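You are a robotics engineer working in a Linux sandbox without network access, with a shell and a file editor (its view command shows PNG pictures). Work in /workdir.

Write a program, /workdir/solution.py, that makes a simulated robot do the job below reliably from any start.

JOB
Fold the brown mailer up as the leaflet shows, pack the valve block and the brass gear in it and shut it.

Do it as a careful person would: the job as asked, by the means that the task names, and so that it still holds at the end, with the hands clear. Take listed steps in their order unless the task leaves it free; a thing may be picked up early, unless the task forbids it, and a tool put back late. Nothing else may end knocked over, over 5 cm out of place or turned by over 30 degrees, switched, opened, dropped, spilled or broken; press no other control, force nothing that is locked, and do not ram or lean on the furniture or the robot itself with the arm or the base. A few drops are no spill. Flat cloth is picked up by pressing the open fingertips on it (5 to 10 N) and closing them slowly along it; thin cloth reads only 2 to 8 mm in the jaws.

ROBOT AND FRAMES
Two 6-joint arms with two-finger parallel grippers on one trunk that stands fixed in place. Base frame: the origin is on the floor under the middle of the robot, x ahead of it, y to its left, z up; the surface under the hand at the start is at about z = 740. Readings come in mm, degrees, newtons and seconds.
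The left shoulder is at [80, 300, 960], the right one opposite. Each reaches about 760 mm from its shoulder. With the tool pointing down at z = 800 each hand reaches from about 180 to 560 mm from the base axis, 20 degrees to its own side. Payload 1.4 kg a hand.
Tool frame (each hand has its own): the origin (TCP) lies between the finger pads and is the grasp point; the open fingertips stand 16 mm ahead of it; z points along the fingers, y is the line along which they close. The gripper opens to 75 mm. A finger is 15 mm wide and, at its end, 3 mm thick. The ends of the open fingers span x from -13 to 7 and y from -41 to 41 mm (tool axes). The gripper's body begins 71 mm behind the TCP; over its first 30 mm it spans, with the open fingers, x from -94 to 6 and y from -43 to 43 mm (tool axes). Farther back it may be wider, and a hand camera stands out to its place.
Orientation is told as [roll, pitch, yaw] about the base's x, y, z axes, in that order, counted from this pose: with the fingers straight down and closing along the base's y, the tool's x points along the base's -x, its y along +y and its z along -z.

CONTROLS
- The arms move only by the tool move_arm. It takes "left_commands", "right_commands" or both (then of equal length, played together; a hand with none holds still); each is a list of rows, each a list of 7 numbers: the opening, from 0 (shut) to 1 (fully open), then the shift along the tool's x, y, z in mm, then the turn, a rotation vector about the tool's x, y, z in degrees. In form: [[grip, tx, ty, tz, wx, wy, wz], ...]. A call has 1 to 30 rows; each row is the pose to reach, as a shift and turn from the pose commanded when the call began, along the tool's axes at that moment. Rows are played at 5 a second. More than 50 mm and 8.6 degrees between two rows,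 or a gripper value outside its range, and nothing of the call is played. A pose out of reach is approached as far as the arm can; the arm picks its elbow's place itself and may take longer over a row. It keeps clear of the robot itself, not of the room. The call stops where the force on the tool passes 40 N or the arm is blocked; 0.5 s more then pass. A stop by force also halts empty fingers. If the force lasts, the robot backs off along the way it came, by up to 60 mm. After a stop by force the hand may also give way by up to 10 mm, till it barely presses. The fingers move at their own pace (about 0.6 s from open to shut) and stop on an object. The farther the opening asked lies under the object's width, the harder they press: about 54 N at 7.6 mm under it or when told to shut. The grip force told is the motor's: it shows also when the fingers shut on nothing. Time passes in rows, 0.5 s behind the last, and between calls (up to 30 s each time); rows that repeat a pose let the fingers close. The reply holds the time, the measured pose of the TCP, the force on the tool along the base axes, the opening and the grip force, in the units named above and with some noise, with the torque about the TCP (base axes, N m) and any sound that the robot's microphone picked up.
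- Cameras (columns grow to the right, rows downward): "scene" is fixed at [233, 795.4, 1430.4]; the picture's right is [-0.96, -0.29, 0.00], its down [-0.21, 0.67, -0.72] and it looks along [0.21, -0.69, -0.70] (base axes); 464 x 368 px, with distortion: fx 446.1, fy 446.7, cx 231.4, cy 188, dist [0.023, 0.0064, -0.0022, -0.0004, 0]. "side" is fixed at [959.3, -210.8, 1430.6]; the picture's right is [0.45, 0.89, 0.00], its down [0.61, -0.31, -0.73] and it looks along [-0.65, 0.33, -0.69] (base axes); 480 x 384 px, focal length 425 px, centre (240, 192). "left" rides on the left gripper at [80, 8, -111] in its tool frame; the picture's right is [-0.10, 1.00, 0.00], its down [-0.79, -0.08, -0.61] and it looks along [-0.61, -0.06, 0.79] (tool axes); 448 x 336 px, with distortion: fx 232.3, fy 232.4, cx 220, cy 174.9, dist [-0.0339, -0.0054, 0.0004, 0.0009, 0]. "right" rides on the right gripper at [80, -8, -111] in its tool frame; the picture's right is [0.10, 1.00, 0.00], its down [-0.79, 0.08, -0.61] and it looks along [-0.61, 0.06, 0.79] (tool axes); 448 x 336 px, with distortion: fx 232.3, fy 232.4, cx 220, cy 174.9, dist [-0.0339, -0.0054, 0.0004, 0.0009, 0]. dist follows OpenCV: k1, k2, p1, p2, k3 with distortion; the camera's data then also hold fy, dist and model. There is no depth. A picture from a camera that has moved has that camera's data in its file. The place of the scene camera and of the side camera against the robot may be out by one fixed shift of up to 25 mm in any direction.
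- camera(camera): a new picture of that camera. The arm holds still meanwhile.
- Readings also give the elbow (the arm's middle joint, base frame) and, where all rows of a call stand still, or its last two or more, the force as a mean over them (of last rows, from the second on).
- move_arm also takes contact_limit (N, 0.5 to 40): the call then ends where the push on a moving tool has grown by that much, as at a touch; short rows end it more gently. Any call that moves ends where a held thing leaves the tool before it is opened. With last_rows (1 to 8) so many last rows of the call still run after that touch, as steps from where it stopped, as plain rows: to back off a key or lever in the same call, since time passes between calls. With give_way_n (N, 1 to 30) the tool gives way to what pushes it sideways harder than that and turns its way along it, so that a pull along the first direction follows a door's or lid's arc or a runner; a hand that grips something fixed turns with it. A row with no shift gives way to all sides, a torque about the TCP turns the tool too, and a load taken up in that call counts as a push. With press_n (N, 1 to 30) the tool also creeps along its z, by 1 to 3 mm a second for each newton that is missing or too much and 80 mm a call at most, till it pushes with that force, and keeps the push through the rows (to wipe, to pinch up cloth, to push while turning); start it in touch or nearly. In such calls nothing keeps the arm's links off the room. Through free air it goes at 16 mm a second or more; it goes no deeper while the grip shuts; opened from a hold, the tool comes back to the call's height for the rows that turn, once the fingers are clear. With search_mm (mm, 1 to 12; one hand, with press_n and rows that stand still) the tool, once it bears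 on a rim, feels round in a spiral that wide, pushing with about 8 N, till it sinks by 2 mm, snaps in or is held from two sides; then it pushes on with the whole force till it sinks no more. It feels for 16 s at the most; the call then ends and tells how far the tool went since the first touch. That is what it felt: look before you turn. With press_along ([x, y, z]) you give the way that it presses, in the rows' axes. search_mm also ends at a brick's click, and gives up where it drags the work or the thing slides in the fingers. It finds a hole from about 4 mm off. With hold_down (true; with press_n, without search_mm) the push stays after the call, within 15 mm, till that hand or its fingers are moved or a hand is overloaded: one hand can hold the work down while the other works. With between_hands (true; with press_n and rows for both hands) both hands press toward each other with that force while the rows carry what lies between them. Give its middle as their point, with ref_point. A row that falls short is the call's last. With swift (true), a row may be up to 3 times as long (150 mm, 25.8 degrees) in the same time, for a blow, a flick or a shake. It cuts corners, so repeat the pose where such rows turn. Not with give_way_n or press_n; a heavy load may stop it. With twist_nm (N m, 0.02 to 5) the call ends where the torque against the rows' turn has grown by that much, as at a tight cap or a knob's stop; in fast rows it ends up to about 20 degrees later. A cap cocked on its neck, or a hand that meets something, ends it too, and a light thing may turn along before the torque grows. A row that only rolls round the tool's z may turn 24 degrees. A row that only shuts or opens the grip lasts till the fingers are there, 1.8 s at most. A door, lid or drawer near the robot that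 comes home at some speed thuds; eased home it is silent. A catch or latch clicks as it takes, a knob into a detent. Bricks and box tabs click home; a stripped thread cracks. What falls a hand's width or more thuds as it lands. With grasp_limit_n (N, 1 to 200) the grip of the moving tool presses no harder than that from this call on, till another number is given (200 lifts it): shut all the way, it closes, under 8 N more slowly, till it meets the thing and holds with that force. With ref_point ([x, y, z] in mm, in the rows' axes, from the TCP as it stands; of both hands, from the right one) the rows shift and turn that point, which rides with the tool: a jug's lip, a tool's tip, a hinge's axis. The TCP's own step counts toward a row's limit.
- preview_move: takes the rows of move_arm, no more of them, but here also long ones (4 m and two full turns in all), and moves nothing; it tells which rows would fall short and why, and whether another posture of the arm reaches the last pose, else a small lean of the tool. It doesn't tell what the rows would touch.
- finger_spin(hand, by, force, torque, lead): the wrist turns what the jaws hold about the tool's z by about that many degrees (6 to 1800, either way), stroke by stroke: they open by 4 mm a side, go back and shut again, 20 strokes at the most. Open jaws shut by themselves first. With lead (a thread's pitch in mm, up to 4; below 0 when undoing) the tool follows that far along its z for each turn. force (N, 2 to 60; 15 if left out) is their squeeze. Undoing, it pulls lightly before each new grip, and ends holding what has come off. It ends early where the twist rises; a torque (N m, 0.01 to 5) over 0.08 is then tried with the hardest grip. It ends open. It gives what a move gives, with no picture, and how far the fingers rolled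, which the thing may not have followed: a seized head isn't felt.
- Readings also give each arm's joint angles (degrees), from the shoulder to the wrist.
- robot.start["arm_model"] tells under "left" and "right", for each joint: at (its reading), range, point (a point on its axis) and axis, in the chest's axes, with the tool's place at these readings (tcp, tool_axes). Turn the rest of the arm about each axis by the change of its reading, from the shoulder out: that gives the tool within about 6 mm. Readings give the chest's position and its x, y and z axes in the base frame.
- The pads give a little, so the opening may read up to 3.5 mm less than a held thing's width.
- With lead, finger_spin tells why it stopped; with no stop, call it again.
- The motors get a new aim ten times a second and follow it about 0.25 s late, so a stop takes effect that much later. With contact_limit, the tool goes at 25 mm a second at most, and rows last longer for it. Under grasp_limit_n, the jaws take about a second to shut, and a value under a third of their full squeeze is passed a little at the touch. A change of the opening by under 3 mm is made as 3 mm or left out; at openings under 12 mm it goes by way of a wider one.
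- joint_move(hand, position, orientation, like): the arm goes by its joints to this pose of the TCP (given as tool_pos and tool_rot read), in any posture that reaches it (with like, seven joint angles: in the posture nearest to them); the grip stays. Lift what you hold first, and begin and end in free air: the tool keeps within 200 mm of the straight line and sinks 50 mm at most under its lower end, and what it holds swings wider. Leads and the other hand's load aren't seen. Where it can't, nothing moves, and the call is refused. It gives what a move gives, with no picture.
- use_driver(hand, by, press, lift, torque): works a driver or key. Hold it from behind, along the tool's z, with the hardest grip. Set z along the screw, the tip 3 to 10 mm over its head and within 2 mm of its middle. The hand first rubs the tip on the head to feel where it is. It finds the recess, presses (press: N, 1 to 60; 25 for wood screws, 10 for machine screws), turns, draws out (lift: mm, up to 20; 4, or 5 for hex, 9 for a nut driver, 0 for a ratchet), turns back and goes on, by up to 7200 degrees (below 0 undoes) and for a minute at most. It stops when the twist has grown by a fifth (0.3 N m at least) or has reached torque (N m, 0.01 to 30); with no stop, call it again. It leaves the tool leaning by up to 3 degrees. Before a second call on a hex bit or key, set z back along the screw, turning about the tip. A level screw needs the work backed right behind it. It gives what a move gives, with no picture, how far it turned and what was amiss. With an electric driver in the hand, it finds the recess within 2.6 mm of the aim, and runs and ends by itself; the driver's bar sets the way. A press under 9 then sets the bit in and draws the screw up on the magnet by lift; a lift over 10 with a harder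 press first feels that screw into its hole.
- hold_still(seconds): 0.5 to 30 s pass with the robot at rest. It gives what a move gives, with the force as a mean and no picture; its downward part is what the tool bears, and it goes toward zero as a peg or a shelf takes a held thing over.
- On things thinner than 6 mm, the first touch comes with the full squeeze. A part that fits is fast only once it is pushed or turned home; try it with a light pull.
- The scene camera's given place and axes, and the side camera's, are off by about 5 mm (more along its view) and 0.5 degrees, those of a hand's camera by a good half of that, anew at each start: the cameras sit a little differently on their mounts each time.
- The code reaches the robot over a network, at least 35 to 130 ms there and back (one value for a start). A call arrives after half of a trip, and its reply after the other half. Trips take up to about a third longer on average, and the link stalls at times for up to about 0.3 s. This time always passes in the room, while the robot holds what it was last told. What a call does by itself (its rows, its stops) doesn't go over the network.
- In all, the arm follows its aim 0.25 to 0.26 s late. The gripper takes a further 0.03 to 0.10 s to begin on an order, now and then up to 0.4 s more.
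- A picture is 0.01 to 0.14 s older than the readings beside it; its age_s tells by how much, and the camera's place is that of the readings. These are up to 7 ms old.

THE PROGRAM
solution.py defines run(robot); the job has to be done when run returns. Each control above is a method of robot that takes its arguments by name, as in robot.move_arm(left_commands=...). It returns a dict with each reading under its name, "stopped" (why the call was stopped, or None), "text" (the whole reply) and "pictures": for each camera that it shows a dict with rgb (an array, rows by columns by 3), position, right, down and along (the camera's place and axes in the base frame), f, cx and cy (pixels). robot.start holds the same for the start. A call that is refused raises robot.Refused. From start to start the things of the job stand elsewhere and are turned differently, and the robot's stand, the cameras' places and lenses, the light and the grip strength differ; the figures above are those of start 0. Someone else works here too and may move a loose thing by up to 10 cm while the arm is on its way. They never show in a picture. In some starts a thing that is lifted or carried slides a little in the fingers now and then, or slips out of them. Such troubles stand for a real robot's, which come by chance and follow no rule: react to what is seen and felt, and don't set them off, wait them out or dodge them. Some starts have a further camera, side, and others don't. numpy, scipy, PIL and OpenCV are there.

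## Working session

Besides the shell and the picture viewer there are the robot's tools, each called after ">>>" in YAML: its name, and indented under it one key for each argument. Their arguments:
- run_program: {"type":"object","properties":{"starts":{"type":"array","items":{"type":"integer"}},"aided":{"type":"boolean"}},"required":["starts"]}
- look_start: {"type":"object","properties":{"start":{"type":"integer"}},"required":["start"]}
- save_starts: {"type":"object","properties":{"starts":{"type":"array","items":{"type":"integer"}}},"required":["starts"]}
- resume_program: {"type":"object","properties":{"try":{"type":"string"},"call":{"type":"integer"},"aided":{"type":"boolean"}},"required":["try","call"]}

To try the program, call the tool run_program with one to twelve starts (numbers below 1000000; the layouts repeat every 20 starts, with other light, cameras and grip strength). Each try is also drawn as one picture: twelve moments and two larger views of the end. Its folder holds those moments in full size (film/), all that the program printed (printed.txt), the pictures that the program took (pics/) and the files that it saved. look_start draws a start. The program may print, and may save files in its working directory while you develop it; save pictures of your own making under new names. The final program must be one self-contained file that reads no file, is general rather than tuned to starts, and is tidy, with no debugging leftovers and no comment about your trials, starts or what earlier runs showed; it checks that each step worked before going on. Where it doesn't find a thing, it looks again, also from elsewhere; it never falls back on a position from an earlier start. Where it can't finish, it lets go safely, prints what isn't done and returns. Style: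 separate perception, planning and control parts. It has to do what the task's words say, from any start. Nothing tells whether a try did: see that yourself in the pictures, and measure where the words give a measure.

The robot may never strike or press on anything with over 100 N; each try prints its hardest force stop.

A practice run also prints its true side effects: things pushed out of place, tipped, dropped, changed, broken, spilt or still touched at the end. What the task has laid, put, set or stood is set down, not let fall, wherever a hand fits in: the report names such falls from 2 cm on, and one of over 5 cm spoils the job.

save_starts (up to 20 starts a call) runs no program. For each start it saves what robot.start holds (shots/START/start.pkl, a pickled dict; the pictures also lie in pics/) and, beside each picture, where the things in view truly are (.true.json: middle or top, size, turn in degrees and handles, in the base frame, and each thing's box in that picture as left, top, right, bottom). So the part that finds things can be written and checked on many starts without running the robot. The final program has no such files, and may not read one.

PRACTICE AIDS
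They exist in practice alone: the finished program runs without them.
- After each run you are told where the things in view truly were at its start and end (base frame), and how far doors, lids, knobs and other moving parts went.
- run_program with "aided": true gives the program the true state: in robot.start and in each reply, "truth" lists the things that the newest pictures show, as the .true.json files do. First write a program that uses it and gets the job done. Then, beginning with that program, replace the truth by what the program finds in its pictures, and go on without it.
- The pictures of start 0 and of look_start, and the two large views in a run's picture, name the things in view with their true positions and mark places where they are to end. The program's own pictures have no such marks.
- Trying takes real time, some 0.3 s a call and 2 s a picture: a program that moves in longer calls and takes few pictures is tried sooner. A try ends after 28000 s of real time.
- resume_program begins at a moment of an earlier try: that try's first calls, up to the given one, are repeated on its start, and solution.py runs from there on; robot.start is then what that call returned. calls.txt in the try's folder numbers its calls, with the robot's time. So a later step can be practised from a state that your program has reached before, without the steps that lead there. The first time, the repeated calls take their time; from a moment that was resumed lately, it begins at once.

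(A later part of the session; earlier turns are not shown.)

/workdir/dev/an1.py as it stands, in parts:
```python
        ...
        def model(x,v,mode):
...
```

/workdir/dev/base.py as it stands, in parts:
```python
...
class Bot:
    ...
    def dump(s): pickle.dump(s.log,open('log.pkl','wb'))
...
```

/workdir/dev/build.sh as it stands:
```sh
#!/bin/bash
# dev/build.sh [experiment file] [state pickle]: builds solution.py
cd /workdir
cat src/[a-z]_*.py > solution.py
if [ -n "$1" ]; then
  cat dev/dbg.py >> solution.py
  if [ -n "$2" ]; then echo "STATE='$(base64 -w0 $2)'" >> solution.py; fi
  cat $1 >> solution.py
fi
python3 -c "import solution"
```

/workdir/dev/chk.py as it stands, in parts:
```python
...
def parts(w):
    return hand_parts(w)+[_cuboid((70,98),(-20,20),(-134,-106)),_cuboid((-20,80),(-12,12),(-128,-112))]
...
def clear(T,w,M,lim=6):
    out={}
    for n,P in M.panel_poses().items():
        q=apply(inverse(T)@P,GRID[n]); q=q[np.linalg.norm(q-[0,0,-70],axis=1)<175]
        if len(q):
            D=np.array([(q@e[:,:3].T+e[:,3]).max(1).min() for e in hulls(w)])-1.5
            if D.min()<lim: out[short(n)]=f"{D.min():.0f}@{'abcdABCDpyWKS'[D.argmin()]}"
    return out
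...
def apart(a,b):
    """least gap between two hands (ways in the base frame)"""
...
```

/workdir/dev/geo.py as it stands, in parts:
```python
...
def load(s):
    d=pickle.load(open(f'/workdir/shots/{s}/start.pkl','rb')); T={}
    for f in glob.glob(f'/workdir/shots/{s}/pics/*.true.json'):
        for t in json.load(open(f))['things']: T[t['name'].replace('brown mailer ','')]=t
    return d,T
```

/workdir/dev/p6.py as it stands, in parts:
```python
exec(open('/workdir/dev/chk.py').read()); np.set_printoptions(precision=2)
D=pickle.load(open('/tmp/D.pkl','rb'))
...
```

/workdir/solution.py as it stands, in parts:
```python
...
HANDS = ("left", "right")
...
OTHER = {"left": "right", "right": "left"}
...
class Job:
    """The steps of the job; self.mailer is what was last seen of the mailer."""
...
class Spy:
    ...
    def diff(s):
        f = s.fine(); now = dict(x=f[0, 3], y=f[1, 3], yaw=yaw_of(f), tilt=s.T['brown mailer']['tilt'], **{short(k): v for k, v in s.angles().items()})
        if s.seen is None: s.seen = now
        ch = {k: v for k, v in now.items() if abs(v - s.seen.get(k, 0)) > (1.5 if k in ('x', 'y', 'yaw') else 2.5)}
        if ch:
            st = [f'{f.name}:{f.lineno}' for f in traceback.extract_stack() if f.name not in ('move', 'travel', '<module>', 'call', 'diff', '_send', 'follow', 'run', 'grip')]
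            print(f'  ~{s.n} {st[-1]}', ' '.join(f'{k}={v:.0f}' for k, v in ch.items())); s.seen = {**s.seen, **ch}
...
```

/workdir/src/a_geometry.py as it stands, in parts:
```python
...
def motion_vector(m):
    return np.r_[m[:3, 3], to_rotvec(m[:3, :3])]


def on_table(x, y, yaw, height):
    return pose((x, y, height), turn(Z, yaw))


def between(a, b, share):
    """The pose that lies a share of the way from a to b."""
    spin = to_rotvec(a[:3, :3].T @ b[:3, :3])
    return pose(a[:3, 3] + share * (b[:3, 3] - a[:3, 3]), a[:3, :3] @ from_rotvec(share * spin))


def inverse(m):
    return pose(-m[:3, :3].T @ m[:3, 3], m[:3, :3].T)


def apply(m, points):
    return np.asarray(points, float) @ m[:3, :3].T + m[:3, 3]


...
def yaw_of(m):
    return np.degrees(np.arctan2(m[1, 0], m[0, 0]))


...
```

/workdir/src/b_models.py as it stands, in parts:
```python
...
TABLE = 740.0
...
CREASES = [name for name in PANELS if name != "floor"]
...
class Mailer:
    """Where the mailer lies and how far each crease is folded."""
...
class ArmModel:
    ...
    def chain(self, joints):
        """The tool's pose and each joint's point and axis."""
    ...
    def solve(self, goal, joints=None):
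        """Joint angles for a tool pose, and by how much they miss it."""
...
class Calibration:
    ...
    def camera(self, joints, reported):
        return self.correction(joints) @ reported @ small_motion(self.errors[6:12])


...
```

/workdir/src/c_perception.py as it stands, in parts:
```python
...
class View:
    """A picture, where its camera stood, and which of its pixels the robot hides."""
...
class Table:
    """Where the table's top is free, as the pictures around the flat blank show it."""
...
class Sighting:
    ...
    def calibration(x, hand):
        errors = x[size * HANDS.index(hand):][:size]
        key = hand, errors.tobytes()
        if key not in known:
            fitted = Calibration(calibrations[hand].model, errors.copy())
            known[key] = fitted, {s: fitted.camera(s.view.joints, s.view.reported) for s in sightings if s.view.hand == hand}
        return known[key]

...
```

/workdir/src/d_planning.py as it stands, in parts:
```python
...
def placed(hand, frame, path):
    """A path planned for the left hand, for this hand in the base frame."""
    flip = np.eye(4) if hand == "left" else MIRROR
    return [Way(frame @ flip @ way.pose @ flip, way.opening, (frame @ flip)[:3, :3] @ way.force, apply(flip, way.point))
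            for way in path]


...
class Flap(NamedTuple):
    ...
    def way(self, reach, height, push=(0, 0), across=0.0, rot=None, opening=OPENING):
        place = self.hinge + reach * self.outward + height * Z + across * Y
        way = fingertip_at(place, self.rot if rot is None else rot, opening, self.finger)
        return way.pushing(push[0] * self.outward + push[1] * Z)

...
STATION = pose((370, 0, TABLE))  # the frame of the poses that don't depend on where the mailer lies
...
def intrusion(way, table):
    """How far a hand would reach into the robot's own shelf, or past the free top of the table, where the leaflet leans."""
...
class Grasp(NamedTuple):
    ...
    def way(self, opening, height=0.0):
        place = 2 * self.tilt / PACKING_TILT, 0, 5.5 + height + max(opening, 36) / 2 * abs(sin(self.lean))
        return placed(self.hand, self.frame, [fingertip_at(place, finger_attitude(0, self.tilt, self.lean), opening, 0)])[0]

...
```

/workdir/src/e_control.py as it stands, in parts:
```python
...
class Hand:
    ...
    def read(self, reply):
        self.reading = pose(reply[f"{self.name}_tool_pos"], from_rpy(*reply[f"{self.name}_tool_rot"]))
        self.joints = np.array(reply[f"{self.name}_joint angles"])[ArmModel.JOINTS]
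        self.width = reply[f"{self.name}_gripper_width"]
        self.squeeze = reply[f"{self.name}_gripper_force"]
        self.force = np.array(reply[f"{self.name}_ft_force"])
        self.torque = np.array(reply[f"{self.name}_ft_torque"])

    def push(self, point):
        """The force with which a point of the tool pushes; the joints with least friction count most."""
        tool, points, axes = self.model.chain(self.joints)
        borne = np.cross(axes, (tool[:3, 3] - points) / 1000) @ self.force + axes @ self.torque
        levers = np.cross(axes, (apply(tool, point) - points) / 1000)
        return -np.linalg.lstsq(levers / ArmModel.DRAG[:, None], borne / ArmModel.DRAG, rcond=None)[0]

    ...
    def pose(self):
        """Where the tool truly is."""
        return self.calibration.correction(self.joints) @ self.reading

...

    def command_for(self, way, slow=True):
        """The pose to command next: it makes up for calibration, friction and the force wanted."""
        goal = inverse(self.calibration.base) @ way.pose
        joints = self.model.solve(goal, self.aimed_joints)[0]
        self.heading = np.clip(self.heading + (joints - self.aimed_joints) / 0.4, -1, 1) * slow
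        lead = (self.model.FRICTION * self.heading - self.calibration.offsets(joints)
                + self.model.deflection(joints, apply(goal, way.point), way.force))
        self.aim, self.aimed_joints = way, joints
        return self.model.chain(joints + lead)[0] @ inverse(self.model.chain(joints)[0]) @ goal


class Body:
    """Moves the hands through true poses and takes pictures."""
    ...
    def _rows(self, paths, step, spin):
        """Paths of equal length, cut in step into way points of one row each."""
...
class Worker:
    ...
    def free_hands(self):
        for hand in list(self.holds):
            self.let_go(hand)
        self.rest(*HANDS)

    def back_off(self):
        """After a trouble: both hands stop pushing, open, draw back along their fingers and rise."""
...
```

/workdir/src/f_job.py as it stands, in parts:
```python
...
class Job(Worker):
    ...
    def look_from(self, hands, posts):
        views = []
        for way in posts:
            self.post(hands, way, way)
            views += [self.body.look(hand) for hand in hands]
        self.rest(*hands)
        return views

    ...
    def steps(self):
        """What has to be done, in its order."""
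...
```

```bash
cd /workdir && cp dev/dbg.py dev/dbg_old.py && cat > dev/dbg.py <<'EOF'


# ---------------------------------------------------------------- development helpers
import pickle, base64, time, traceback, builtins, io, sys, types
np.set_printoptions(precision=1, suppress=True, linewidth=200)
AB = {'front wall': 'front', 'back wall': 'back', 'lid': 'lid', 'tuck flap': 'tuck'}
for _h in HANDS:
    AB.update({f'{_h} front ear': f'{_h} front ear', f'{_h} back ear': f'{_h} back ear', f'{_h} outer wall': f'{_h} outer',
               f'{_h} wall top': f'{_h} rim', f'{_h} inner wall': f'{_h} inner', f'{_h} lid wing': f'{_h} wing'})
def short(n): return ''.join(x[0] for x in n.split()) if ' ' in n else n[0].upper()
TEXT, CASES, ITEMLOG = [], [], []
TRUTH, FIRST, LAST, STATES = False, 0, 99, {}
def log(*a): TEXT.append(' '.join(map(str, a)))
def print(*a): builtins.print(*a); log('PRINT', *a)
def site(k=1):
    st = [f'{f.name}:{f.lineno}' for f in traceback.extract_stack() if f.name not in ('move', 'travel', '<module>', 'call', 'diff', '_send', 'follow', 'run', 'site', 'post', 'carry', '<listcomp>', '<genexpr>', '<lambda>')]
    return '>'.join(st[-k:])
class Spy:
    seen = None; body = None
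    def diff(s, name, r):
        f = s.fine(); now = dict(x=f[0, 3], y=f[1, 3], yaw=yaw_of(f), tilt=s.T['brown mailer']['tilt'], **{short(k): v for k, v in s.angles().items()})
        for k in ('valve block', 'brass gear', 'leaflet'):
            if k in s.T: now.update({short(k) + a: v for a, v in zip('xyz', s.T[k].get('centre', ()))})
        if s.seen is None: s.seen = now
        ch = {k: v for k, v in now.items() if abs(v - s.seen.get(k, 0)) > (1.5 if k in ('x', 'y', 'yaw') else 2.5)}
        F = [np.linalg.norm(r[f'{h}_ft_force']) for h in HANDS]
        if ch or max(F) > 15:
            log(f'  ~{s.n} {site()} F={F[0]:.0f},{F[1]:.0f} w={r["left_gripper_width"]:.0f},{r["right_gripper_width"]:.0f}', ' '.join(f'{k}={v:.0f}' for k, v in ch.items())); s.seen = {**s.seen, **ch}
    def __init__(s, robot, n=0):
        s.r = robot; s.start = robot.start; s.Refused = robot.Refused; s.n = n; s.T = {}; s.fresh = set(); s.last = dict(robot.start); s.take(robot.start)
    def take(s, r):
        s.last.update(r)
        for t in r.get('truth', []): s.T[t['name'].replace('brown mailer ', '')] = t
        if 'truth' in r: s.fresh = {AB.get(t['name'].replace('brown mailer ', '')) for t in r['truth']}
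    def __getattr__(s, name):
        def call(**kw):
            s.n += 1
            r = getattr(s.r, name)(**kw); s.take(r)
            extra = {k: v for k, v in r.items() if not k.startswith(('left_', 'right_', 'chest', 'truth', 'pict', 'text', 'time', 'stopped', 'taken', 'left joints', 'right joints'))}
            if extra or r.get('stopped'): log(f'  #{s.n} EXTRA {site(2)}', str(extra)[:200], r.get('stopped'))
            if 'brown mailer' in s.T and 'left_ft_force' in r: s.diff(name, r)
            return r
        return call
    def frame(s):
        m = s.T['brown mailer']; return on_table(*m['centre'][:2], m['yaw'] + 90, TABLE)
    def fine(s):
        A, B = [(0, 0)], [s.T['brown mailer']['centre'][:2]]
        for k, p in (('front wall', (-56.5, 0)), ('back wall', (56.5, 0)), ('left outer wall', (0, 98.2)), ('right outer wall', (0, -98.2))):
            if k in s.T and np.linalg.norm(apply(s.frame(), (*p, 0))[:2] - s.T[k]['pivot'][:2]) < 4: A.append(p); B.append(s.T[k]['pivot'][:2])
        if len(A) < 3: return s.frame()
        a, b = np.array(A) @ (1, 1j), np.array(B) @ (1, 1j); r = ((b - b.mean()) * (a - a.mean()).conj()).sum(); r /= abs(r); c = b.mean() - r * a.mean()
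        return on_table(c.real, c.imag, np.degrees(np.angle(r)), TABLE)
    def boxed(s): return s.angles().get('right inner', 0) > 80 and s.angles().get('right outer', 0) > 85
    def angles(s): return {v: s.T[k]['now'] for k, v in AB.items() if k in s.T}
    def state(s):
        m = s.T.get('brown mailer')
        if not m: return ''
        f = s.fine()
        return f"{f[0,3]:.1f} {f[1,3]:.1f} y{yaw_of(f):.1f} t{m['tilt']} " + ' '.join(f"{short(k)}={v:.0f}{'' if k in s.fresh else '?'}" for k, v in s.angles().items() if abs(v) >= 1.5 and not (s.boxed() and k not in ('lid', 'tuck') and 87 < v < 92.5))
def sh(job, h, tag=''):
    body, frame = job.body, job.mailer.frame; H = body[h]; tip = H.aim.point; I = inverse(frame); r = lambda v: ' '.join(f'{x:.1f}' for x in v)
    log(f"#{body.robot.n} {tag} {h[0]} tip={r(apply(I @ H.pose, tip))} err={r(apply(I @ H.pose, tip) - apply(I @ H.aim.pose, tip))} P={r(H.push(tip) @ frame[:3, :3])} |F|={np.linalg.norm(H.force):.0f} w={H.width:.0f}/{H.squeeze:.0f} | {body.robot.state()}")
def _module():
    m = types.ModuleType('sol'); m.__dict__.update(globals()); sys.modules['sol'] = m
    for v in list(globals().values()):
        if isinstance(v, (type, types.FunctionType)) and v.__module__ == __name__: v.__module__ = 'sol'
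def save(name, job):
    _module(); spy, views = job.body.robot, job.views; job.body.robot, job.views = None, []
    pickle.dump(dict(job=job, n=spy.n, T=spy.T, time=spy.last['time']), open(f'{name}.pkl', 'wb')); job.body.robot, job.views = spy, views
def restore(robot):
    class U(pickle.Unpickler):
        def find_class(s, m, n): return globals()[n] if m == 'sol' else super().find_class(m, n)
    d = U(io.BytesIO(base64.b64decode(STATE))).load(); spy = Spy(robot, d['n']); spy.T = {**d['T'], **spy.T}; job = d['job']; job.body.robot = spy
    for H in job.body.hands.values(): H.read(robot.start)
    known = [v for v in globals().values() if isinstance(v, Hold)]
    job.holds = {h: (next((k for k in known if np.allclose(k.way.pose, by.way.pose)), by) if isinstance(by, Hold) else by, w) for h, (by, w) in job.holds.items()}
    return job
_png = lambda a: cv2.imencode('.png', a)[1]
_init = View.__init__
def _view_init(view, picture, *a):
    _init(view, picture, *a); view.picture = {k: v for k, v in picture.items() if k != 'rgb'}
View.__init__ = _view_init
def packed(job, view):
    return dict(hand=view.hand, joints=view.joints, pose=view.pose, hidden=_png(view.hidden), picture={**view.picture, 'rgb': _png(view.rgb)}, colour=job.body[view.hand].card_colour)
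def truth(job):
    spy = job.body.robot; spy.camera(camera='scene'); job.body.wait()
    return Mailer(spy.fine(), spy.angles())
_recognise = Job.recognise
def _logged(job, guesses, loose, spread):
    t = time.process_time(); seen, agreement = _recognise(job, guesses, loose, spread); t = time.process_time() - t
    true, spy = truth(job), job.body.robot
    off = ' '.join(f'{short(k)}:{seen.angles[k]:.0f}/{true.angles[k]:.0f}' for k in CREASES if abs(seen.angles[k] - true.angles[k]) > 4)
    log(f'#{spy.n} t={spy.last["time"]:.0f} SEE{len(CASES)}', spy.state(), '| err', motion_vector(inverse(true.frame) @ seen.frame)[[0, 1, 5]], off, f'a={agreement:.2f} {t:.0f}s')
    CASES.append(dict(n=spy.n, step=job.step, views=[packed(job, v) for v in job.views], guesses=[(g.frame, g.angles) for g in guesses], loose=loose, spread=spread,
                      frame=true.frame, angles=true.angles, tilt=spy.T['brown mailer']['tilt'], items={k: spy.T.get(k) for k in ('valve block', 'brass gear')}, table=vars(job.body.table)))
    return (true, 1.0) if TRUTH else (seen, agreement)
Job.recognise = _logged
_sight = Job.best_sight
def _logged_sight(job, item, views):
    frame, fit = _sight(job, item, views); spy = job.body.robot; t = spy.T.get(item.name)
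    log(f'#{spy.n} SIGHT {site(2)} {item.name} views={len(views)} fit={fit:.2f}', None if frame is None else np.r_[frame[:2, 3], yaw_of(frame)], t and (t['centre'], t['yaw']))
    if len(views) == 1: ITEMLOG.append(dict(n=spy.n, item=item.name, view=packed(job, views[0]), true=t, table=vars(job.body.table)))
    return frame, fit
Job.best_sight = _logged_sight
def go(job, first, last):
    spy = job.body.robot
    for k, (name, step) in list(enumerate(job.steps()))[first:last + 1]:
        job.step = k
        if k: save(f's{k}', job)
        log(f'=== {k} {name} call {spy.n} t={spy.last["time"]:.0f}'); step()
        if k == 0:
            true = truth(job); log('survey err', motion_vector(inverse(true.frame) @ job.mailer.frame)[[0, 1, 5]], job.body.table.near, job.body.table.far, job.body.table.sides)
    save(f's{k + 1}', job); log(f'=== {k + 1} END call {spy.n} t={spy.last["time"]:.0f}')
def main(robot):
    job = restore(robot) if FIRST else Job(Body(Spy(robot)))
    try:
        if FIRST: job.step = FIRST; job.views = job.look_from([h for h in HANDS if h not in job.holds], LOOKOUTS) if FIRST in (1, 10, 11) else []
        go(job, FIRST, LAST); job.free_hands()
    except (Unfinished, Trouble) as t:
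        print('STOPPED', job.step, t); job.back_off()
    truth(job); print(job.body.robot.state())
def run(robot):
    try: main(robot)
    except Exception: print(traceback.format_exc()[-700:])
    finally:
        pickle.dump(CASES, open('cases.pkl', 'wb')); pickle.dump(ITEMLOG, open('items.pkl', 'wb')); open('log.txt', 'w').write('\n'.join(TEXT) + '\n')
EOF
cat > dev/xT.py <<'EOF'
TRUTH = True
EOF
cat > dev/xU.py <<'EOF'
TRUTH = False
EOF
cat > dev/dry.py <<'EOF'
exec(open('/workdir/dev/chk.py').read())
class FakeRobot:
    Refused=RuntimeError; start=_st
class FakeTable:
    near=200; far=678; sides=(-470,526)
    bears=Table.bears
class FakeBody(Body):
    job=None; quiet=False
    def __init__(s):
        Body.__init__(s,FakeRobot()); s.k=0; s.table=FakeTable()
        for h in HANDS: s[h].aim=placed(h,STATION,[REST])[0]; s[h].calibration.correction=lambda j:np.eye(4)
    def follow(s,paths,step=10.,spin=5.,**o):
        import traceback
        rows=s._rows(paths,min(step,12),spin); worst={}; s.k+=1
        for i,row in enumerate(rows):
            for h,w in row.items():
                if len(rows)>1 and np.allclose(w.pose,s[h].aim.pose): s[h].aim=w; s[h].width=max(w.opening,s.job.inhand); continue
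                H=s[h]; H.aim=w; q,e=H.model.solve(w.pose,H.aimed_joints); H.aimed_joints=H.joints=q; H.reading=w.pose; H.width=max(w.opening,s.job.inhand)
                P=np.vstack([apply(w.pose,p) for p in parts(w.opening)]); far=apply(inverse(w.pose),P)[:,2]<-20
                m={'reach':(-e,-1),'joint':(np.minimum(q-H.model.range[:,0],H.model.range[:,1]-q).min(),8),'table':(P[far,2].min()-740,12),'intr':(-intrusion(w,s.table),5)}
                if step>20:
                    m.update({k+v[-2:]:(float(v[:-2]),10) for k,v in clear(w.pose,w.opening,s.job.mailer,10).items()})
                o=s[OTHER[h]].aim
                if i%2==0 and np.linalg.norm(o.pose[:3,3]-w.pose[:3,3])<260: m['hands']=(apart(w,o)[0],20)
                for k,(v,lim) in m.items():
                    k=h[0]+':'+k.split('@')[0]
                    if v<lim and v<worst.get(k,(999,))[0]: worst[k]=(round(v),f'{i+1}/{len(rows)}')
        st=[f'{f.name}:{f.lineno}' for f in traceback.extract_stack()[:-1] if f.name not in ('move','travel','<module>','post','carry')]
        if worst: print(s.k,'>'.join(st[-2:]),'T' if step>20 else 'w',worst)
    def wait(s,*a): pass
    def look(s,h): return None
class DryJob(Job):
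    inhand=0
    def recognise(s,guesses,*a): return guesses[0],1
    def expect(s,a): Job.expect(s,a)
    def rest(s,*hands):
        old=s.mailer; s.mailer=Mailer(old.frame if s.expected_frame is None else s.expected_frame,{**old.angles,**s.expected}); Job.rest(s,*hands); s.mailer=old
def dry(x0=365,y=0,yaw=0,near=200,**angles):
    b=FakeBody(); j=DryJob(b); j.mailer=Mailer(on_table(x0,y,yaw,TABLE),{k.replace('_',' '):v for k,v in angles.items()}); b.job=j; b.table.near=near; b.table.far=near+478
    for h in HANDS: b[h].aimed_joints=b[h].model.solve(b[h].aim.pose)[0]
    return j
EOF
cat > dev/d20.py <<'EOF'
exec(open('/workdir/dev/dry.py').read())
j=dry(379,4,-8)
for name,step in j.steps()[2:]:
    if name in('gear','valve block'): continue
    print('==',name)
    try: step()
    except (Unfinished,Trouble) as t: print('FAIL',t)
EOF
dev/build.sh dev/xT.py && time python3 dev/d20.py
```

```text
== back wall
1 act:199>drag:230 T {'l:lo': (9, '22/22'), 'r:ro': (9, '22/22')}
6 see:76>look_from:32 T {'l:joint': (7, '15/16'), 'r:joint': (7, '15/16')}
8 act:207>hold:188 T {'r:floor': (5, '29/29')}
16 see:76>look_from:32 T {'l:joint': (7, '15/16')}
21 act:213>lift_by_ear_root:261 T {'l:lbe': (-3, '3/8')}
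24 see:76>look_from:32 T {'l:joint': (7, '15/16')}
32 see:76>look_from:32 T {'l:joint': (7, '15/16')}
== front wall
37 act:199>drag:230 T {'l:lo': (9, '21/21'), 'r:ro': (9, '21/21')}
42 see:76>look_from:32 T {'l:joint': (7, '15/16'), 'r:joint': (7, '15/16')}
44 act:223>hold:188 T {'r:floor': (4, '35/35'), 'r:lid': (7, '35/35')}
47 act:229>lift_edge:252 w {'l:hands': (8, '39/39')}
48 act:229>lift_edge:253 w {'l:hands': (19, '3/9')}
52 see:76>look_from:32 T {'l:joint': (7, '15/16')}
54 act:226>push_front_wall:275 T {'l:front': (8, '30/31')}
55 act:226>push_front_wall:276 w {'l:hands': (19, '17/17')}
56 act:226>push_front_wall:278 w {'l:hands': (18, '1/2')}
57 act:226>push_front_wall:278 w {'l:hands': (17, '1/2')}
58 act:226>push_front_wall:278 w {'l:hands': (16, '1/2')}
59 act:226>push_front_wall:278 w {'l:hands': (13, '1/2')}
60 act:226>push_front_wall:278 w {'l:hands': (12, '1/2')}
61 act:226>push_front_wall:278 w {'l:hands': (11, '1/2')}
62 act:226>push_front_wall:278 w {'l:hands': (10, '1/2')}
63 act:226>push_front_wall:278 w {'l:hands': (9, '1/2')}
64 act:226>push_front_wall:281 w {'l:hands': (9, '3/13')}
68 see:76>look_from:32 T {'l:joint': (7, '15/16')}
== back wall upright
71 free_hands:203>let_go:196 T {'r:floor': (9, '1/8')}
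73 act:236>hold:188 T {'r:ro': (8, '21/21'), 'r:rr': (8, '21/21')}
81 see:76>look_from:32 T {'l:joint': (7, '15/16')}
== left ears
86 act:245>hold:188 T {'r:floor': (8, '29/29')}
94 see:76>look_from:32 T {'l:joint': (7, '15/16')}
102 see:76>look_from:32 T {'l:joint': (7, '15/16')}
== right ears
107 act:245>hold:188 T {'l:floor': (8, '29/29'), 'l:lfe': (9, '29/29')}
115 see:76>look_from:32 T {'r:joint': (7, '15/16')}
117 act:247>fold_ear:297 T {'r:rfe': (4, '21/21')}
123 see:76>look_from:32 T {'r:joint': (7, '15/16')}
== front wall upright
125 act:256>nudge_front_wall:286 T {'r:intr': (4, '20/24')}
130 see:76>look_from:32 T {'r:joint': (7, '15/16')}
== left side
135 act:276>hold:188 T {'r:floor': (8, '29/29')}
143 see:76>look_from:32 T {'l:joint': (7, '15/16')}
147 rest:37>rest:176 T {'r:tuck': (5, '1/21')}
153 act:283>raise_side:325 w {'l:table': (11, '4/29')}
186 attempt:94>act:288 T {'l:lid': (6, '1/6'), 'l:tuck': (5, '3/6'), 'l:lfe': (8, '1/6'), 'l:lbe': (8, '1/6'), 'l:lw': (7, '1/6')}
189 rest:37>rest:176 T {'l:tuck': (7, '1/20')}
191 see:76>look_from:32 T {'l:joint': (7, '15/16'), 'r:joint': (7, '15/16')}
== right side
193 act:272>hold_box:267 T {'l:tuck': (5, '23/26'), 'l:lo': (6, '26/26'), 'l:lr': (6, '21/26'), 'l:li': (7, '26/26'), 'l:lbe': (8, '23/26'), 'l:lid': (6, '25/26'), 'l:lfe': (8, '25/26'), 'l:lw': (5, '26/26')}
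195 act:278>lift_edge:251 T {'r:rw': (0, '18/18')}
201 see:76>look_from:32 T {'r:joint': (7, '15/16')}
204 act:283>raise_side:325 w {'r:table': (11, '4/29')}
236 attempt:94>act:288 T {'r:lid': (6, '1/6'), 'r:tuck': (5, '3/6'), 'r:rfe': (8, '1/6'), 'r:rbe': (8, '1/6'), 'r:rw': (7, '1/6')}
238 free_hands:203>let_go:199 T {'l:lid': (7, '1/9'), 'l:lw': (9, '1/9'), 'l:lo': (9, '1/9'), 'l:lr': (9, '1/9'), 'l:li': (8, '1/9'), 'l:tuck': (8, '2/9')}
239 rest:37>rest:176 T {'r:tuck': (7, '1/20')}
241 see:76>look_from:32 T {'l:joint': (7, '15/16'), 'r:joint': (7, '15/16')}
== left wing
folding the left wing: the fingers missed the front wall
250 see:76>look_from:32 T {'l:joint': (7, '15/16'), 'r:joint': (7, '15/16')}
folding the left wing: the fingers missed the front wall
259 see:76>look_from:32 T {'l:joint': (7, '15/16'), 'r:joint': (7, '15/16')}
folding the left wing: the fingers missed the front wall
268 see:76>look_from:32 T {'l:joint': (7, '15/16'), 'r:joint': (7, '15/16')}
FAIL folding the left wing
== right wing
folding the right wing: the fingers missed the front wall
277 see:76>look_from:32 T {'l:joint': (7, '15/16'), 'r:joint': (7, '15/16')}
folding the right wing: the fingers missed the front wall
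286 see:76>look_from:32 T {'l:joint': (7, '15/16'), 'r:joint': (7, '15/16')}
folding the right wing: the fingers missed the front wall
295 see:76>look_from:32 T {'l:joint': (7, '15/16'), 'r:joint': (7, '15/16')}
FAIL folding the right wing
== lid
305 see:76>look_from:32 T {'l:joint': (7, '15/16'), 'r:joint': (7, '15/16')}
314 see:76>look_from:32 T {'l:joint': (7, '15/16'), 'r:joint': (7, '15/16')}
325 shut_lid:447>press_lid:453 T {'l:lid': (-10, '1/10'), 'l:tuck': (-10, '1/10')}
328 see:76>look_from:32 T {'l:joint': (7, '15/16'), 'r:joint': (7, '15/16')}
real	0m15.172s
user	0m15.274s
sys	0m0.049s
```

>>> run_program:
  starts: [17,11,13,19]
  aided: true

```text
start 17: the program ran to its end; ended at 86 s after 54 calls; force stops 0; side effects: none; picture: runs/079_start17/film.png
truly, at the start (base frame, mm): brown mailer middle [379.0, 4.0, 741.0], turned -98.0 degrees; valve block middle [484.0, 325.0, 748.0], turned -75.0 degrees; brown mailer inside top [383.0, 3.0, 743.0], turned -98.0 degrees; brass gear middle [558.0, -288.0, 748.0], turned 89.0 degrees; brown mailer right inner wall middle [351.0, -194.0, 741.0], turned to 0.0 degrees (shut 90.0, open 0.0); brown mailer left inner wall middle [406.0, 201.0, 741.0], turned to 0.0 degrees (shut 90.0, open 0.0); brown mailer right wall top middle [356.0, -160.0, 741.0], turned to 0.0 degrees (shut 90.0, open 0.0); brown mailer left wall top middle [402.0, 167.0, 741.0], turned to 0.0 degrees (shut 90.0, open 0.0); brown mailer right outer wall middle [360.0, -125.0, 741.0], turned to -0.0 degrees (shut 90.0, open 0.0); brown mailer right front ear middle [276.0, -103.0, 741.0], turned to -0.0 degrees (shut 90.0, open 0.0); brown mailer left front ear middle [310.0, 135.0, 741.0], turned to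 -0.0 degrees (shut 90.0, open 0.0)
truly, at the end (base frame, mm): brown mailer middle [379.0, 4.0, 741.0], turned -98.0 degrees; valve block middle [430.0, 396.0, 748.0], turned 0.0 degrees; brown mailer inside top [383.0, 3.0, 743.0], turned -98.0 degrees; brass gear middle [558.0, -288.0, 748.0], turned 89.0 degrees; brown mailer right inner wall middle [351.0, -194.0, 741.0], turned to 0.0 degrees (shut 90.0, open 0.0); brown mailer left inner wall middle [406.0, 201.0, 741.0], turned to 0.0 degrees (shut 90.0, open 0.0); brown mailer right wall top middle [356.0, -160.0, 741.0], turned to 0.0 degrees (shut 90.0, open 0.0); brown mailer left wall top middle [402.0, 167.0, 741.0], turned to 0.0 degrees (shut 90.0, open 0.0); brown mailer left front ear middle [310.0, 135.0, 741.0], turned to -0.0 degrees (shut 90.0, open 0.0); brown mailer right outer wall middle [360.0, -125.0, 741.0], turned to -0.0 degrees (shut 90.0, open 0.0); brown mailer left outer wall middle [397.0, 132.0, 741.0], turned to -0.0 degrees (shut 90.0, open 0.0); brown mailer right front ear middle [276.0, -103.0, 741.0], turned to -0.0 degrees (shut 90.0, open 0.0); brown mailer right back ear middle [448.0, -127.0, 741.0], turned to 0.0 degrees (shut 90.0, open 0.0); brown mailer left back ear middle [481.0, 110.0, 741.0], turned to 0.0 degrees (shut 90.0, open 0.0); brown mailer right lid wing middle [536.0, -130.0, 741.0], turned to 0.0 degrees (shut 90.0, open 0.0); brown mailer front wall middle [292.0, 16.0, 741.0], turned to 0.0 degrees (shut 90.0, open 0.0)
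truly, parts that move: brown mailer right inner wall turns from 90 (shut) to 0 (open) degrees: 0 at the start, 0 to 0 on the way, 0 at the end; brown mailer left inner wall turns from 90 (shut) to 0 (open) degrees: 0 at the start, 0 to 0 on the way, 0 at the end; brown mailer right wall top turns from 90 (shut) to 0 (open) degrees: 0 at the start, 0 to 0 on the way, 0 at the end; brown mailer left wall top turns from 90 (shut) to 0 (open) degrees: 0 at the start, 0 to 0 on the way, 0 at the end; brown mailer right outer wall turns from 90 (shut) to 0 (open) degrees: -0 at the start, -0 to -0 on the way, -0 at the end; brown mailer right front ear turns from 90 (shut) to 0 (open) degrees: -0 at the start, -0 to -0 on the way, -0 at the end; brown mailer left front ear turns from 90 (shut) to 0 (open) degrees: -0 at the start, -0 to -0 on the way, -0 at the end; brown mailer left outer wall turns from 90 (shut) to 0 (open) degrees: -0 at the start, -0 to -0 on the way, -0 at the end
^^^^^^^^^^^^^^^^^^^^^^^
  File "solution.py", line 1744, in make_room
    frame = self.items[item.name] = self.search(item)
                                    ~~~~~~~~~~~^^^^^^
  File "solution.py", line 1698, in search
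    frame, fit = self.best_sight(item, self.views)
                 ~~~~~~~~~~~~~~~^^^^^^^^^^^^^^^^^^
  File "solution.py", line 2041, in _logged_sight
    frame, fit = _sight(job, item, views); spy = job.body.robot; t = spy.T.get(item.name)
                 ~~~~~~^^^^^^^^^^^^^^^^^^
  File "solution.py", line 1691, in best_sight
    return max((find_item(view, item, self.body.table) for view in views), key=lambda found: found[1])
ValueError: max() iterable argument is empty

start 11: the program ran to its end; ended at 75 s after 48 calls; force stops 0; side effects: none; picture: runs/079_start11/film.png
truly, at the start (base frame, mm): brown mailer middle [317.0, 17.0, 741.0], turned -108.0 degrees; valve block middle [514.0, 364.0, 748.0], turned 73.0 degrees; brown mailer inside top [321.0, 16.0, 743.0], turned -108.0 degrees; brass gear middle [395.0, -353.0, 748.0], turned 103.0 degrees; brown mailer right back ear middle [363.0, -123.0, 741.0], turned to 0.0 degrees (shut 90.0, open 0.0); brown mailer right lid wing middle [450.0, -141.0, 741.0], turned to 0.0 degrees (shut 90.0, open 0.0); brown mailer right wall top middle [267.0, -140.0, 741.0], turned to 0.0 degrees (shut 90.0, open 0.0); brown mailer right outer wall middle [278.0, -107.0, 741.0], turned to -0.0 degrees (shut 90.0, open 0.0); brown mailer right inner wall middle [257.0, -172.0, 741.0], turned to 0.0 degrees (shut 90.0, open 0.0); brown mailer back wall middle [401.0, -10.0, 741.0], turned to -0.0 degrees (shut 90.0, open 0.0); brown mailer lid middle [483.0, -36.0, 741.0], turned to -0.0 degrees (shut 90.0, open 0.0); brown mailer right front ear middle [198.0, -71.0, 741.0], turned to -0.0 degrees (shut 90.0, open 0.0); brown mailer tuck flap middle [562.0, -61.0, 741.0], turned to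 -0.0 degrees (shut 90.0, open 0.0); brown mailer front wall middle [234.0, 44.0, 741.0], turned to 0.0 degrees (shut 90.0, open 0.0); brown mailer left back ear middle [436.0, 105.0, 741.0], turned to 0.0 degrees (shut 90.0, open 0.0); brown mailer left lid wing middle [517.0, 69.0, 741.0], turned to 0.0 degrees (shut 90.0, open 0.0)
truly, at the end (base frame, mm): brown mailer middle [317.0, 17.0, 741.0], turned -108.0 degrees; valve block middle [514.0, 364.0, 748.0], turned 73.0 degrees; brown mailer inside top [321.0, 16.0, 743.0], turned -108.0 degrees; brass gear middle [395.0, -353.0, 748.0], turned 103.0 degrees; brown mailer left inner wall middle [378.0, 207.0, 741.0], turned to 0.0 degrees (shut 90.0, open 0.0); brown mailer right inner wall middle [257.0, -172.0, 741.0], turned to 0.0 degrees (shut 90.0, open 0.0); brown mailer left wall top middle [367.0, 174.0, 741.0], turned to 0.0 degrees (shut 90.0, open 0.0); brown mailer left front ear middle [271.0, 158.0, 741.0], turned to -0.0 degrees (shut 90.0, open 0.0); brown mailer right wall top middle [267.0, -140.0, 741.0], turned to 0.0 degrees (shut 90.0, open 0.0); brown mailer left outer wall middle [357.0, 141.0, 741.0], turned to -0.0 degrees (shut 90.0, open 0.0); brown mailer right back ear middle [363.0, -123.0, 741.0], turned to 0.0 degrees (shut 90.0, open 0.0); brown mailer right outer wall middle [278.0, -107.0, 741.0], turned to -0.0 degrees (shut 90.0, open 0.0); brown mailer right lid wing middle [450.0, -141.0, 741.0], turned to 0.0 degrees (shut 90.0, open 0.0); brown mailer left back ear middle [436.0, 105.0, 741.0], turned to 0.0 degrees (shut 90.0, open 0.0); brown mailer right front ear middle [198.0, -71.0, 741.0], turned to -0.0 degrees (shut 90.0, open 0.0); brown mailer front wall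 middle [234.0, 44.0, 741.0], turned to 0.0 degrees (shut 90.0, open 0.0)
truly, parts that move: brown mailer right back ear turns from 90 (shut) to 0 (open) degrees: 0 at the start, 0 to 0 on the way, 0 at the end; brown mailer right lid wing turns from 90 (shut) to 0 (open) degrees: 0 at the start, 0 to 0 on the way, 0 at the end; brown mailer right wall top turns from 90 (shut) to 0 (open) degrees: 0 at the start, 0 to 0 on the way, 0 at the end; brown mailer right outer wall turns from 90 (shut) to 0 (open) degrees: -0 at the start, -0 to -0 on the way, -0 at the end; brown mailer right inner wall turns from 90 (shut) to 0 (open) degrees: 0 at the start, 0 to 0 on the way, 0 at the end; brown mailer back wall turns from 90 (shut) to 0 (open) degrees: -0 at the start, -0 to -0 on the way, -0 at the end; brown mailer lid turns from 90 (shut) to 0 (open) degrees: -0 at the start, -0 to -0 on the way, -0 at the end; brown mailer right front ear turns from 90 (shut) to 0 (open) degrees: -0 at the start, -0 to -0 on the way, -0 at the end
setting the valve block aside: a move was refused (row 1 steps farther than a row can; nothing moved)
STOPPED 1 row 7 (row 7: joint 4 at its end (1 is at the shoulder); short by 5.0 mm and 2.0 degrees)
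317.0 17.2 y-17.7 t0

start 13: the program ran to its end; ended at 73 s after 48 calls; force stops 0; side effects: none; picture: runs/079_start13/film.png
truly, at the start (base frame, mm): brown mailer middle [271.0, 70.0, 741.0], turned -63.0 degrees; valve block middle [439.0, 318.0, 748.0], turned 10.0 degrees; brown mailer inside top [274.0, 72.0, 743.0], turned -63.0 degrees; brass gear middle [524.0, -304.0, 748.0], turned -5.0 degrees; brown mailer left inner wall middle [181.0, 248.0, 741.0], turned to 0.0 degrees (shut 90.0, open 0.0); brown mailer left wall top middle [197.0, 217.0, 741.0], turned to 0.0 degrees (shut 90.0, open 0.0); brown mailer left back ear middle [294.0, 216.0, 741.0], turned to 0.0 degrees (shut 90.0, open 0.0); brown mailer left lid wing middle [377.0, 247.0, 741.0], turned to 0.0 degrees (shut 90.0, open 0.0); brown mailer left outer wall middle [212.0, 186.0, 741.0], turned to -0.0 degrees (shut 90.0, open 0.0); brown mailer right inner wall middle [360.0, -108.0, 741.0], turned to 0.0 degrees (shut 90.0, open 0.0); brown mailer left front ear middle [139.0, 138.0, 741.0], turned to -0.0 degrees (shut 90.0, open 0.0)
truly, at the end (base frame, mm): brown mailer middle [271.0, 70.0, 741.0], turned -63.0 degrees; valve block middle [439.0, 318.0, 748.0], turned 10.0 degrees; brown mailer inside top [274.0, 72.0, 743.0], turned -63.0 degrees; brass gear middle [524.0, -304.0, 748.0], turned -5.0 degrees; brown mailer left back ear middle [294.0, 216.0, 741.0], turned to 0.0 degrees (shut 90.0, open 0.0); brown mailer left lid wing middle [377.0, 247.0, 741.0], turned to 0.0 degrees (shut 90.0, open 0.0); brown mailer left inner wall middle [181.0, 248.0, 741.0], turned to 0.0 degrees (shut 90.0, open 0.0); brown mailer left wall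 top middle [197.0, 217.0, 741.0], turned to 0.0 degrees (shut 90.0, open 0.0); brown mailer left outer wall middle [212.0, 186.0, 741.0], turned to -0.0 degrees (shut 90.0, open 0.0); brown mailer lid middle [426.0, 148.0, 741.0], turned to -0.0 degrees (shut 90.0, open 0.0); brown mailer back wall middle [349.0, 110.0, 741.0], turned to -0.0 degrees (shut 90.0, open 0.0); brown mailer right inner wall middle [360.0, -108.0, 741.0], turned to 0.0 degrees (shut 90.0, open 0.0); brown mailer tuck flap middle [500.0, 186.0, 741.0], turned to -0.0 degrees (shut 90.0, open 0.0); brown mailer right wall top middle [345.0, -77.0, 741.0], turned to 0.0 degrees (shut 90.0, open 0.0); brown mailer left front ear middle [139.0, 138.0, 741.0], turned to -0.0 degrees (shut 90.0, open 0.0); brown mailer right front ear middle [247.0, -76.0, 741.0], turned to -0.0 degrees (shut 90.0, open 0.0)
truly, parts that move: brown mailer left inner wall turns from 90 (shut) to 0 (open) degrees: 0 at the start, 0 to 0 on the way, 0 at the end; brown mailer left wall top turns from 90 (shut) to 0 (open) degrees: 0 at the start, 0 to 0 on the way, 0 at the end; brown mailer left back ear turns from 90 (shut) to 0 (open) degrees: 0 at the start, 0 to 0 on the way, 0 at the end; brown mailer left lid wing turns from 90 (shut) to 0 (open) degrees: 0 at the start, 0 to 0 on the way, 0 at the end; brown mailer left outer wall turns from 90 (shut) to 0 (open) degrees: -0 at the start, -0 to -0 on the way, -0 at the end; brown mailer right inner wall turns from 90 (shut) to 0 (open) degrees: 0 at the start, 0 to 0 on the way, 0 at the end; brown mailer left front ear turns from 90 (shut) to 0 (open) degrees: -0 at the start, -0 to -0 on the way, -0 at the end; brown mailer lid turns from 90 (shut) to 0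 (open) degrees: -0 at the start, -0 to -0 on the way, -0 at the end
setting the valve block aside: a move was refused (row 1 steps farther than a row can; nothing moved)
STOPPED 1 row 6 (row 6: joint 4 at its end (1 is at the shoulder); short by 5.0 mm and 3.0 degrees)
270.6 70.0 y26.7 t0

start 19: the program ran to its end; ended at 85 s after 54 calls; force stops 0; side effects: none; picture: runs/079_start19/film.png
truly, at the start (base frame, mm): brown mailer middle [403.0, 180.0, 741.0], turned -122.0 degrees; valve block middle [593.0, 418.0, 748.0], turned -155.0 degrees; brown mailer inside top [407.0, 178.0, 743.0], turned -122.0 degrees; brass gear middle [548.0, -106.0, 748.0], turned -42.0 degrees; brown mailer front wall middle [329.0, 227.0, 741.0], turned to 0.0 degrees (shut 90.0, open 0.0); brown mailer left front ear middle [393.0, 328.0, 741.0], turned to -0.0 degrees (shut 90.0, open 0.0); brown mailer right front ear middle [266.0, 124.0, 741.0], turned to -0.0 degrees (shut 90.0, open 0.0); brown mailer left outer wall middle [472.0, 291.0, 741.0], turned to -0.0 degrees (shut 90.0, open 0.0); brown mailer left wall top middle [490.0, 321.0, 741.0], turned to 0.0 degrees (shut 90.0, open 0.0); brown mailer right outer wall middle [335.0, 70.0, 741.0], turned to -0.0 degrees (shut 90.0, open 0.0); brown mailer left inner wall middle [508.0, 350.0, 741.0], turned to 0.0 degrees (shut 90.0, open 0.0); brown mailer right wall top middle [316.0, 40.0, 741.0], turned to 0.0 degrees (shut 90.0, open 0.0); brown mailer back wall middle [478.0, 134.0, 741.0], turned to -0.0 degrees (shut 90.0, open 0.0); brown mailer left back ear middle [540.0, 237.0, 741.0], turned to 0.0 degrees (shut 90.0, open 0.0); brown mailer right inner wall middle [298.0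, 11.0, 741.0], turned to 0.0 degrees (shut 90.0, open 0.0); brown mailer right back ear middle [414.0, 33.0, 741.0], turned to 0.0 degrees (shut 90.0, open 0.0)
truly, at the end (base frame, mm): brown mailer middle [403.0, 180.0, 741.0], turned -122.0 degrees; valve block middle [593.0, 418.0, 748.0], turned -155.0 degrees; brown mailer inside top [407.0, 178.0, 743.0], turned -122.0 degrees; brass gear middle [427.0, -396.0, 748.0], turned -57.0 degrees; brown mailer front wall middle [329.0, 227.0, 741.0], turned to 0.0 degrees (shut 90.0, open 0.0); brown mailer left front ear middle [393.0, 328.0, 741.0], turned to -0.0 degrees (shut 90.0, open 0.0); brown mailer left outer wall middle [472.0, 291.0, 741.0], turned to -0.0 degrees (shut 90.0, open 0.0); brown mailer right front ear middle [266.0, 124.0, 741.0], turned to -0.0 degrees (shut 90.0, open 0.0); brown mailer left wall top middle [490.0, 321.0, 741.0], turned to 0.0 degrees (shut 90.0, open 0.0); brown mailer left inner wall middle [508.0, 350.0, 741.0], turned to 0.0 degrees (shut 90.0, open 0.0); brown mailer right outer wall middle [335.0, 70.0, 741.0], turned to -0.0 degrees (shut 90.0, open 0.0); brown mailer back wall middle [478.0, 134.0, 741.0], turned to -0.0 degrees (shut 90.0, open 0.0); brown mailer left back ear middle [540.0, 237.0, 741.0], turned to 0.0 degrees (shut 90.0, open 0.0); brown mailer right wall top middle [316.0, 40.0, 741.0], turned to 0.0 degrees (shut 90.0, open 0.0); brown mailer right back ear middle [414.0, 33.0, 741.0], turned to 0.0 degrees (shut 90.0, open 0.0); brown mailer right inner wall middle [298.0, 11.0, 741.0], turned to 0.0 degrees (shut 90.0, open 0.0)
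truly, parts that move: brown mailer front wall turns from 90 (shut) to 0 (open) degrees: 0 at the start, 0 to 0 on the way, 0 at the end; brown mailer left front ear turns from 90 (shut) to 0 (open) degrees: -0 at the start, -0 to -0 on the way, -0 at the end; brown mailer right front ear turns from 90 (shut) to 0 (open) degrees: -0 at the start, -0 to -0 on the way, -0 at the end; brown mailer left outer wall turns from 90 (shut) to 0 (open) degrees: -0 at the start, -0 to -0 on the way, -0 at the end; brown mailer left wall top turns from 90 (shut) to 0 (open) degrees: 0 at the start, 0 to 0 on the way, 0 at the end; brown mailer right outer wall turns from 90 (shut) to 0 (open) degrees: -0 at the start, -0 to -0 on the way, -0 at the end; brown mailer left inner wall turns from 90 (shut) to 0 (open) degrees: 0 at the start, 0 to 0 on the way, 0 at the end; brown mailer right wall top turns from 90 (shut) to 0 (open) degrees: 0 at the start, 0 to 0 on the way, 0 at the end
^^^^^^^^^^^^^^^^^^^^^^^
  File "solution.py", line 1744, in make_room
    frame = self.items[item.name] = self.search(item)
                                    ~~~~~~~~~~~^^^^^^
  File "solution.py", line 1698, in search
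    frame, fit = self.best_sight(item, self.views)
                 ~~~~~~~~~~~~~~~^^^^^^^^^^^^^^^^^^
  File "solution.py", line 2041, in _logged_sight
    frame, fit = _sight(job, item, views); spy = job.body.robot; t = spy.T.get(item.name)
                 ~~~~~~^^^^^^^^^^^^^^^^^^
  File "solution.py", line 1691, in best_sight
    return max((find_item(view, item, self.body.table) for view in views), key=lambda found: found[1])
ValueError: max() iterable argument is empty
```

```bash
cd /workdir && for s in 17 11 13 19; do echo "-- $s"; cat runs/079_start$s/log.txt | grep -v '^  File\|^   ' | cut -c1-220 | head -30; done
```

```text
-- 17
=== 0 finding the mailer call 0 t=0
survey err [-0.4 -0.2 -0.1] 224.0 686.0 (-566.0, 630.0)
=== 1 making room call 43 t=66
#43 SIGHT search:1698>_logged_sight:2042 valve block views=20 fit=0.97 [483.5 327.  -74.5] ([484.0, 325.0, 748.0], -75.0)
#45 SIGHT approach:1717>_logged_sight:2042 valve block views=1 fit=0.96 [482.4 325.6 -75. ] ([484.0, 325.0, 748.0], -75.0)
  ~49 take:1500 F=4,3 w=36,0 vbz=770
  ~50 put_aside:1517 F=5,2 w=36,0 vbx=428 vby=396
  ~51 set_down:1510 F=10,3 w=36,0 vbz=749
PRINT ^^^^^^^^^^^^^^^^^^^^^^^
ValueError: max() iterable argument is empty

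-- 11
=== 0 finding the mailer call 0 t=0
survey err [ 0.2  0.2 -0.2] 176.0 638.0 (-614.0, 578.0)
=== 1 making room call 43 t=69
#43 SIGHT search:1698>_logged_sight:2042 valve block views=20 fit=0.98 [515.7 365.2  72.8] ([514.0, 364.0, 748.0], 73.0)
PRINT setting the valve block aside: a move was refused (row 1 steps farther than a row can; nothing moved)
  #45 EXTRA back_off:1352>rest:1307 {'left hand out of reach, approached as far as the arm can': 'row 7 (row 7: joint 4 at its end (1 is at the shoulder); short by 5.0 mm and 2.0 degrees)'} None
PRINT STOPPED 1 row 7 (row 7: joint 4 at its end (1 is at the shoulder); short by 5.0 mm and 2.0 degrees)
PRINT 317.0 17.2 y-17.7 t0 
-- 13
=== 0 finding the mailer call 0 t=0
  ~14 look_from:1618 F=8,3 w=0,0 Lx=693 Ly=-51 Lz=873
survey err [ 0.1  0.  -0.1] 128.0 594.0 (-566.0, 626.0)
=== 1 making room call 43 t=68
#43 SIGHT search:1698>_logged_sight:2042 valve block views=20 fit=0.97 [441.1 319.1   9.8] ([439.0, 318.0, 748.0], 10.0)
PRINT setting the valve block aside: a move was refused (row 1 steps farther than a row can; nothing moved)
  #45 EXTRA back_off:1352>rest:1307 {'left hand out of reach, approached as far as the arm can': 'row 6 (row 6: joint 4 at its end (1 is at the shoulder); short by 5.0 mm and 3.0 degrees)'} None
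PRINT STOPPED 1 row 6 (row 6: joint 4 at its end (1 is at the shoulder); short by 5.0 mm and 3.0 degrees)
PRINT 270.6 70.0 y26.7 t0 
-- 19
=== 0 finding the mailer call 0 t=0
survey err [ 0.   0.2 -0.1] 272.0 680.0 (-466.0, 646.0)
=== 1 making room call 43 t=65
#43 SIGHT search:1698>_logged_sight:2042 valve block views=20 fit=0.97 [594.3 420.7  24.8] ([593.0, 418.0, 748.0], -155.0)
#43 SIGHT search:1698>_logged_sight:2042 brass gear views=20 fit=0.87 [ 548.8 -108.   -51.8] ([548.0, -106.0, 748.0], -42.0)
#45 SIGHT approach:1717>_logged_sight:2042 brass gear views=1 fit=0.88 [ 550.2 -105.5   24.6] ([548.0, -106.0, 748.0], -42.0)
  ~49 take:1500 F=3,5 w=0,47 bgx=544 bgz=762
  ~50 put_aside:1517 F=3,6 w=0,47 bgx=424 bgy=-397
  ~51 set_down:1510 F=3,11 w=0,47 bgz=748
  ~52 set_down:1512 F=3,3 w=0,59 bgx=427
PRINT ^^^^^^^^^^^^^^^^^^^^^^^
ValueError: max() iterable argument is empty
```

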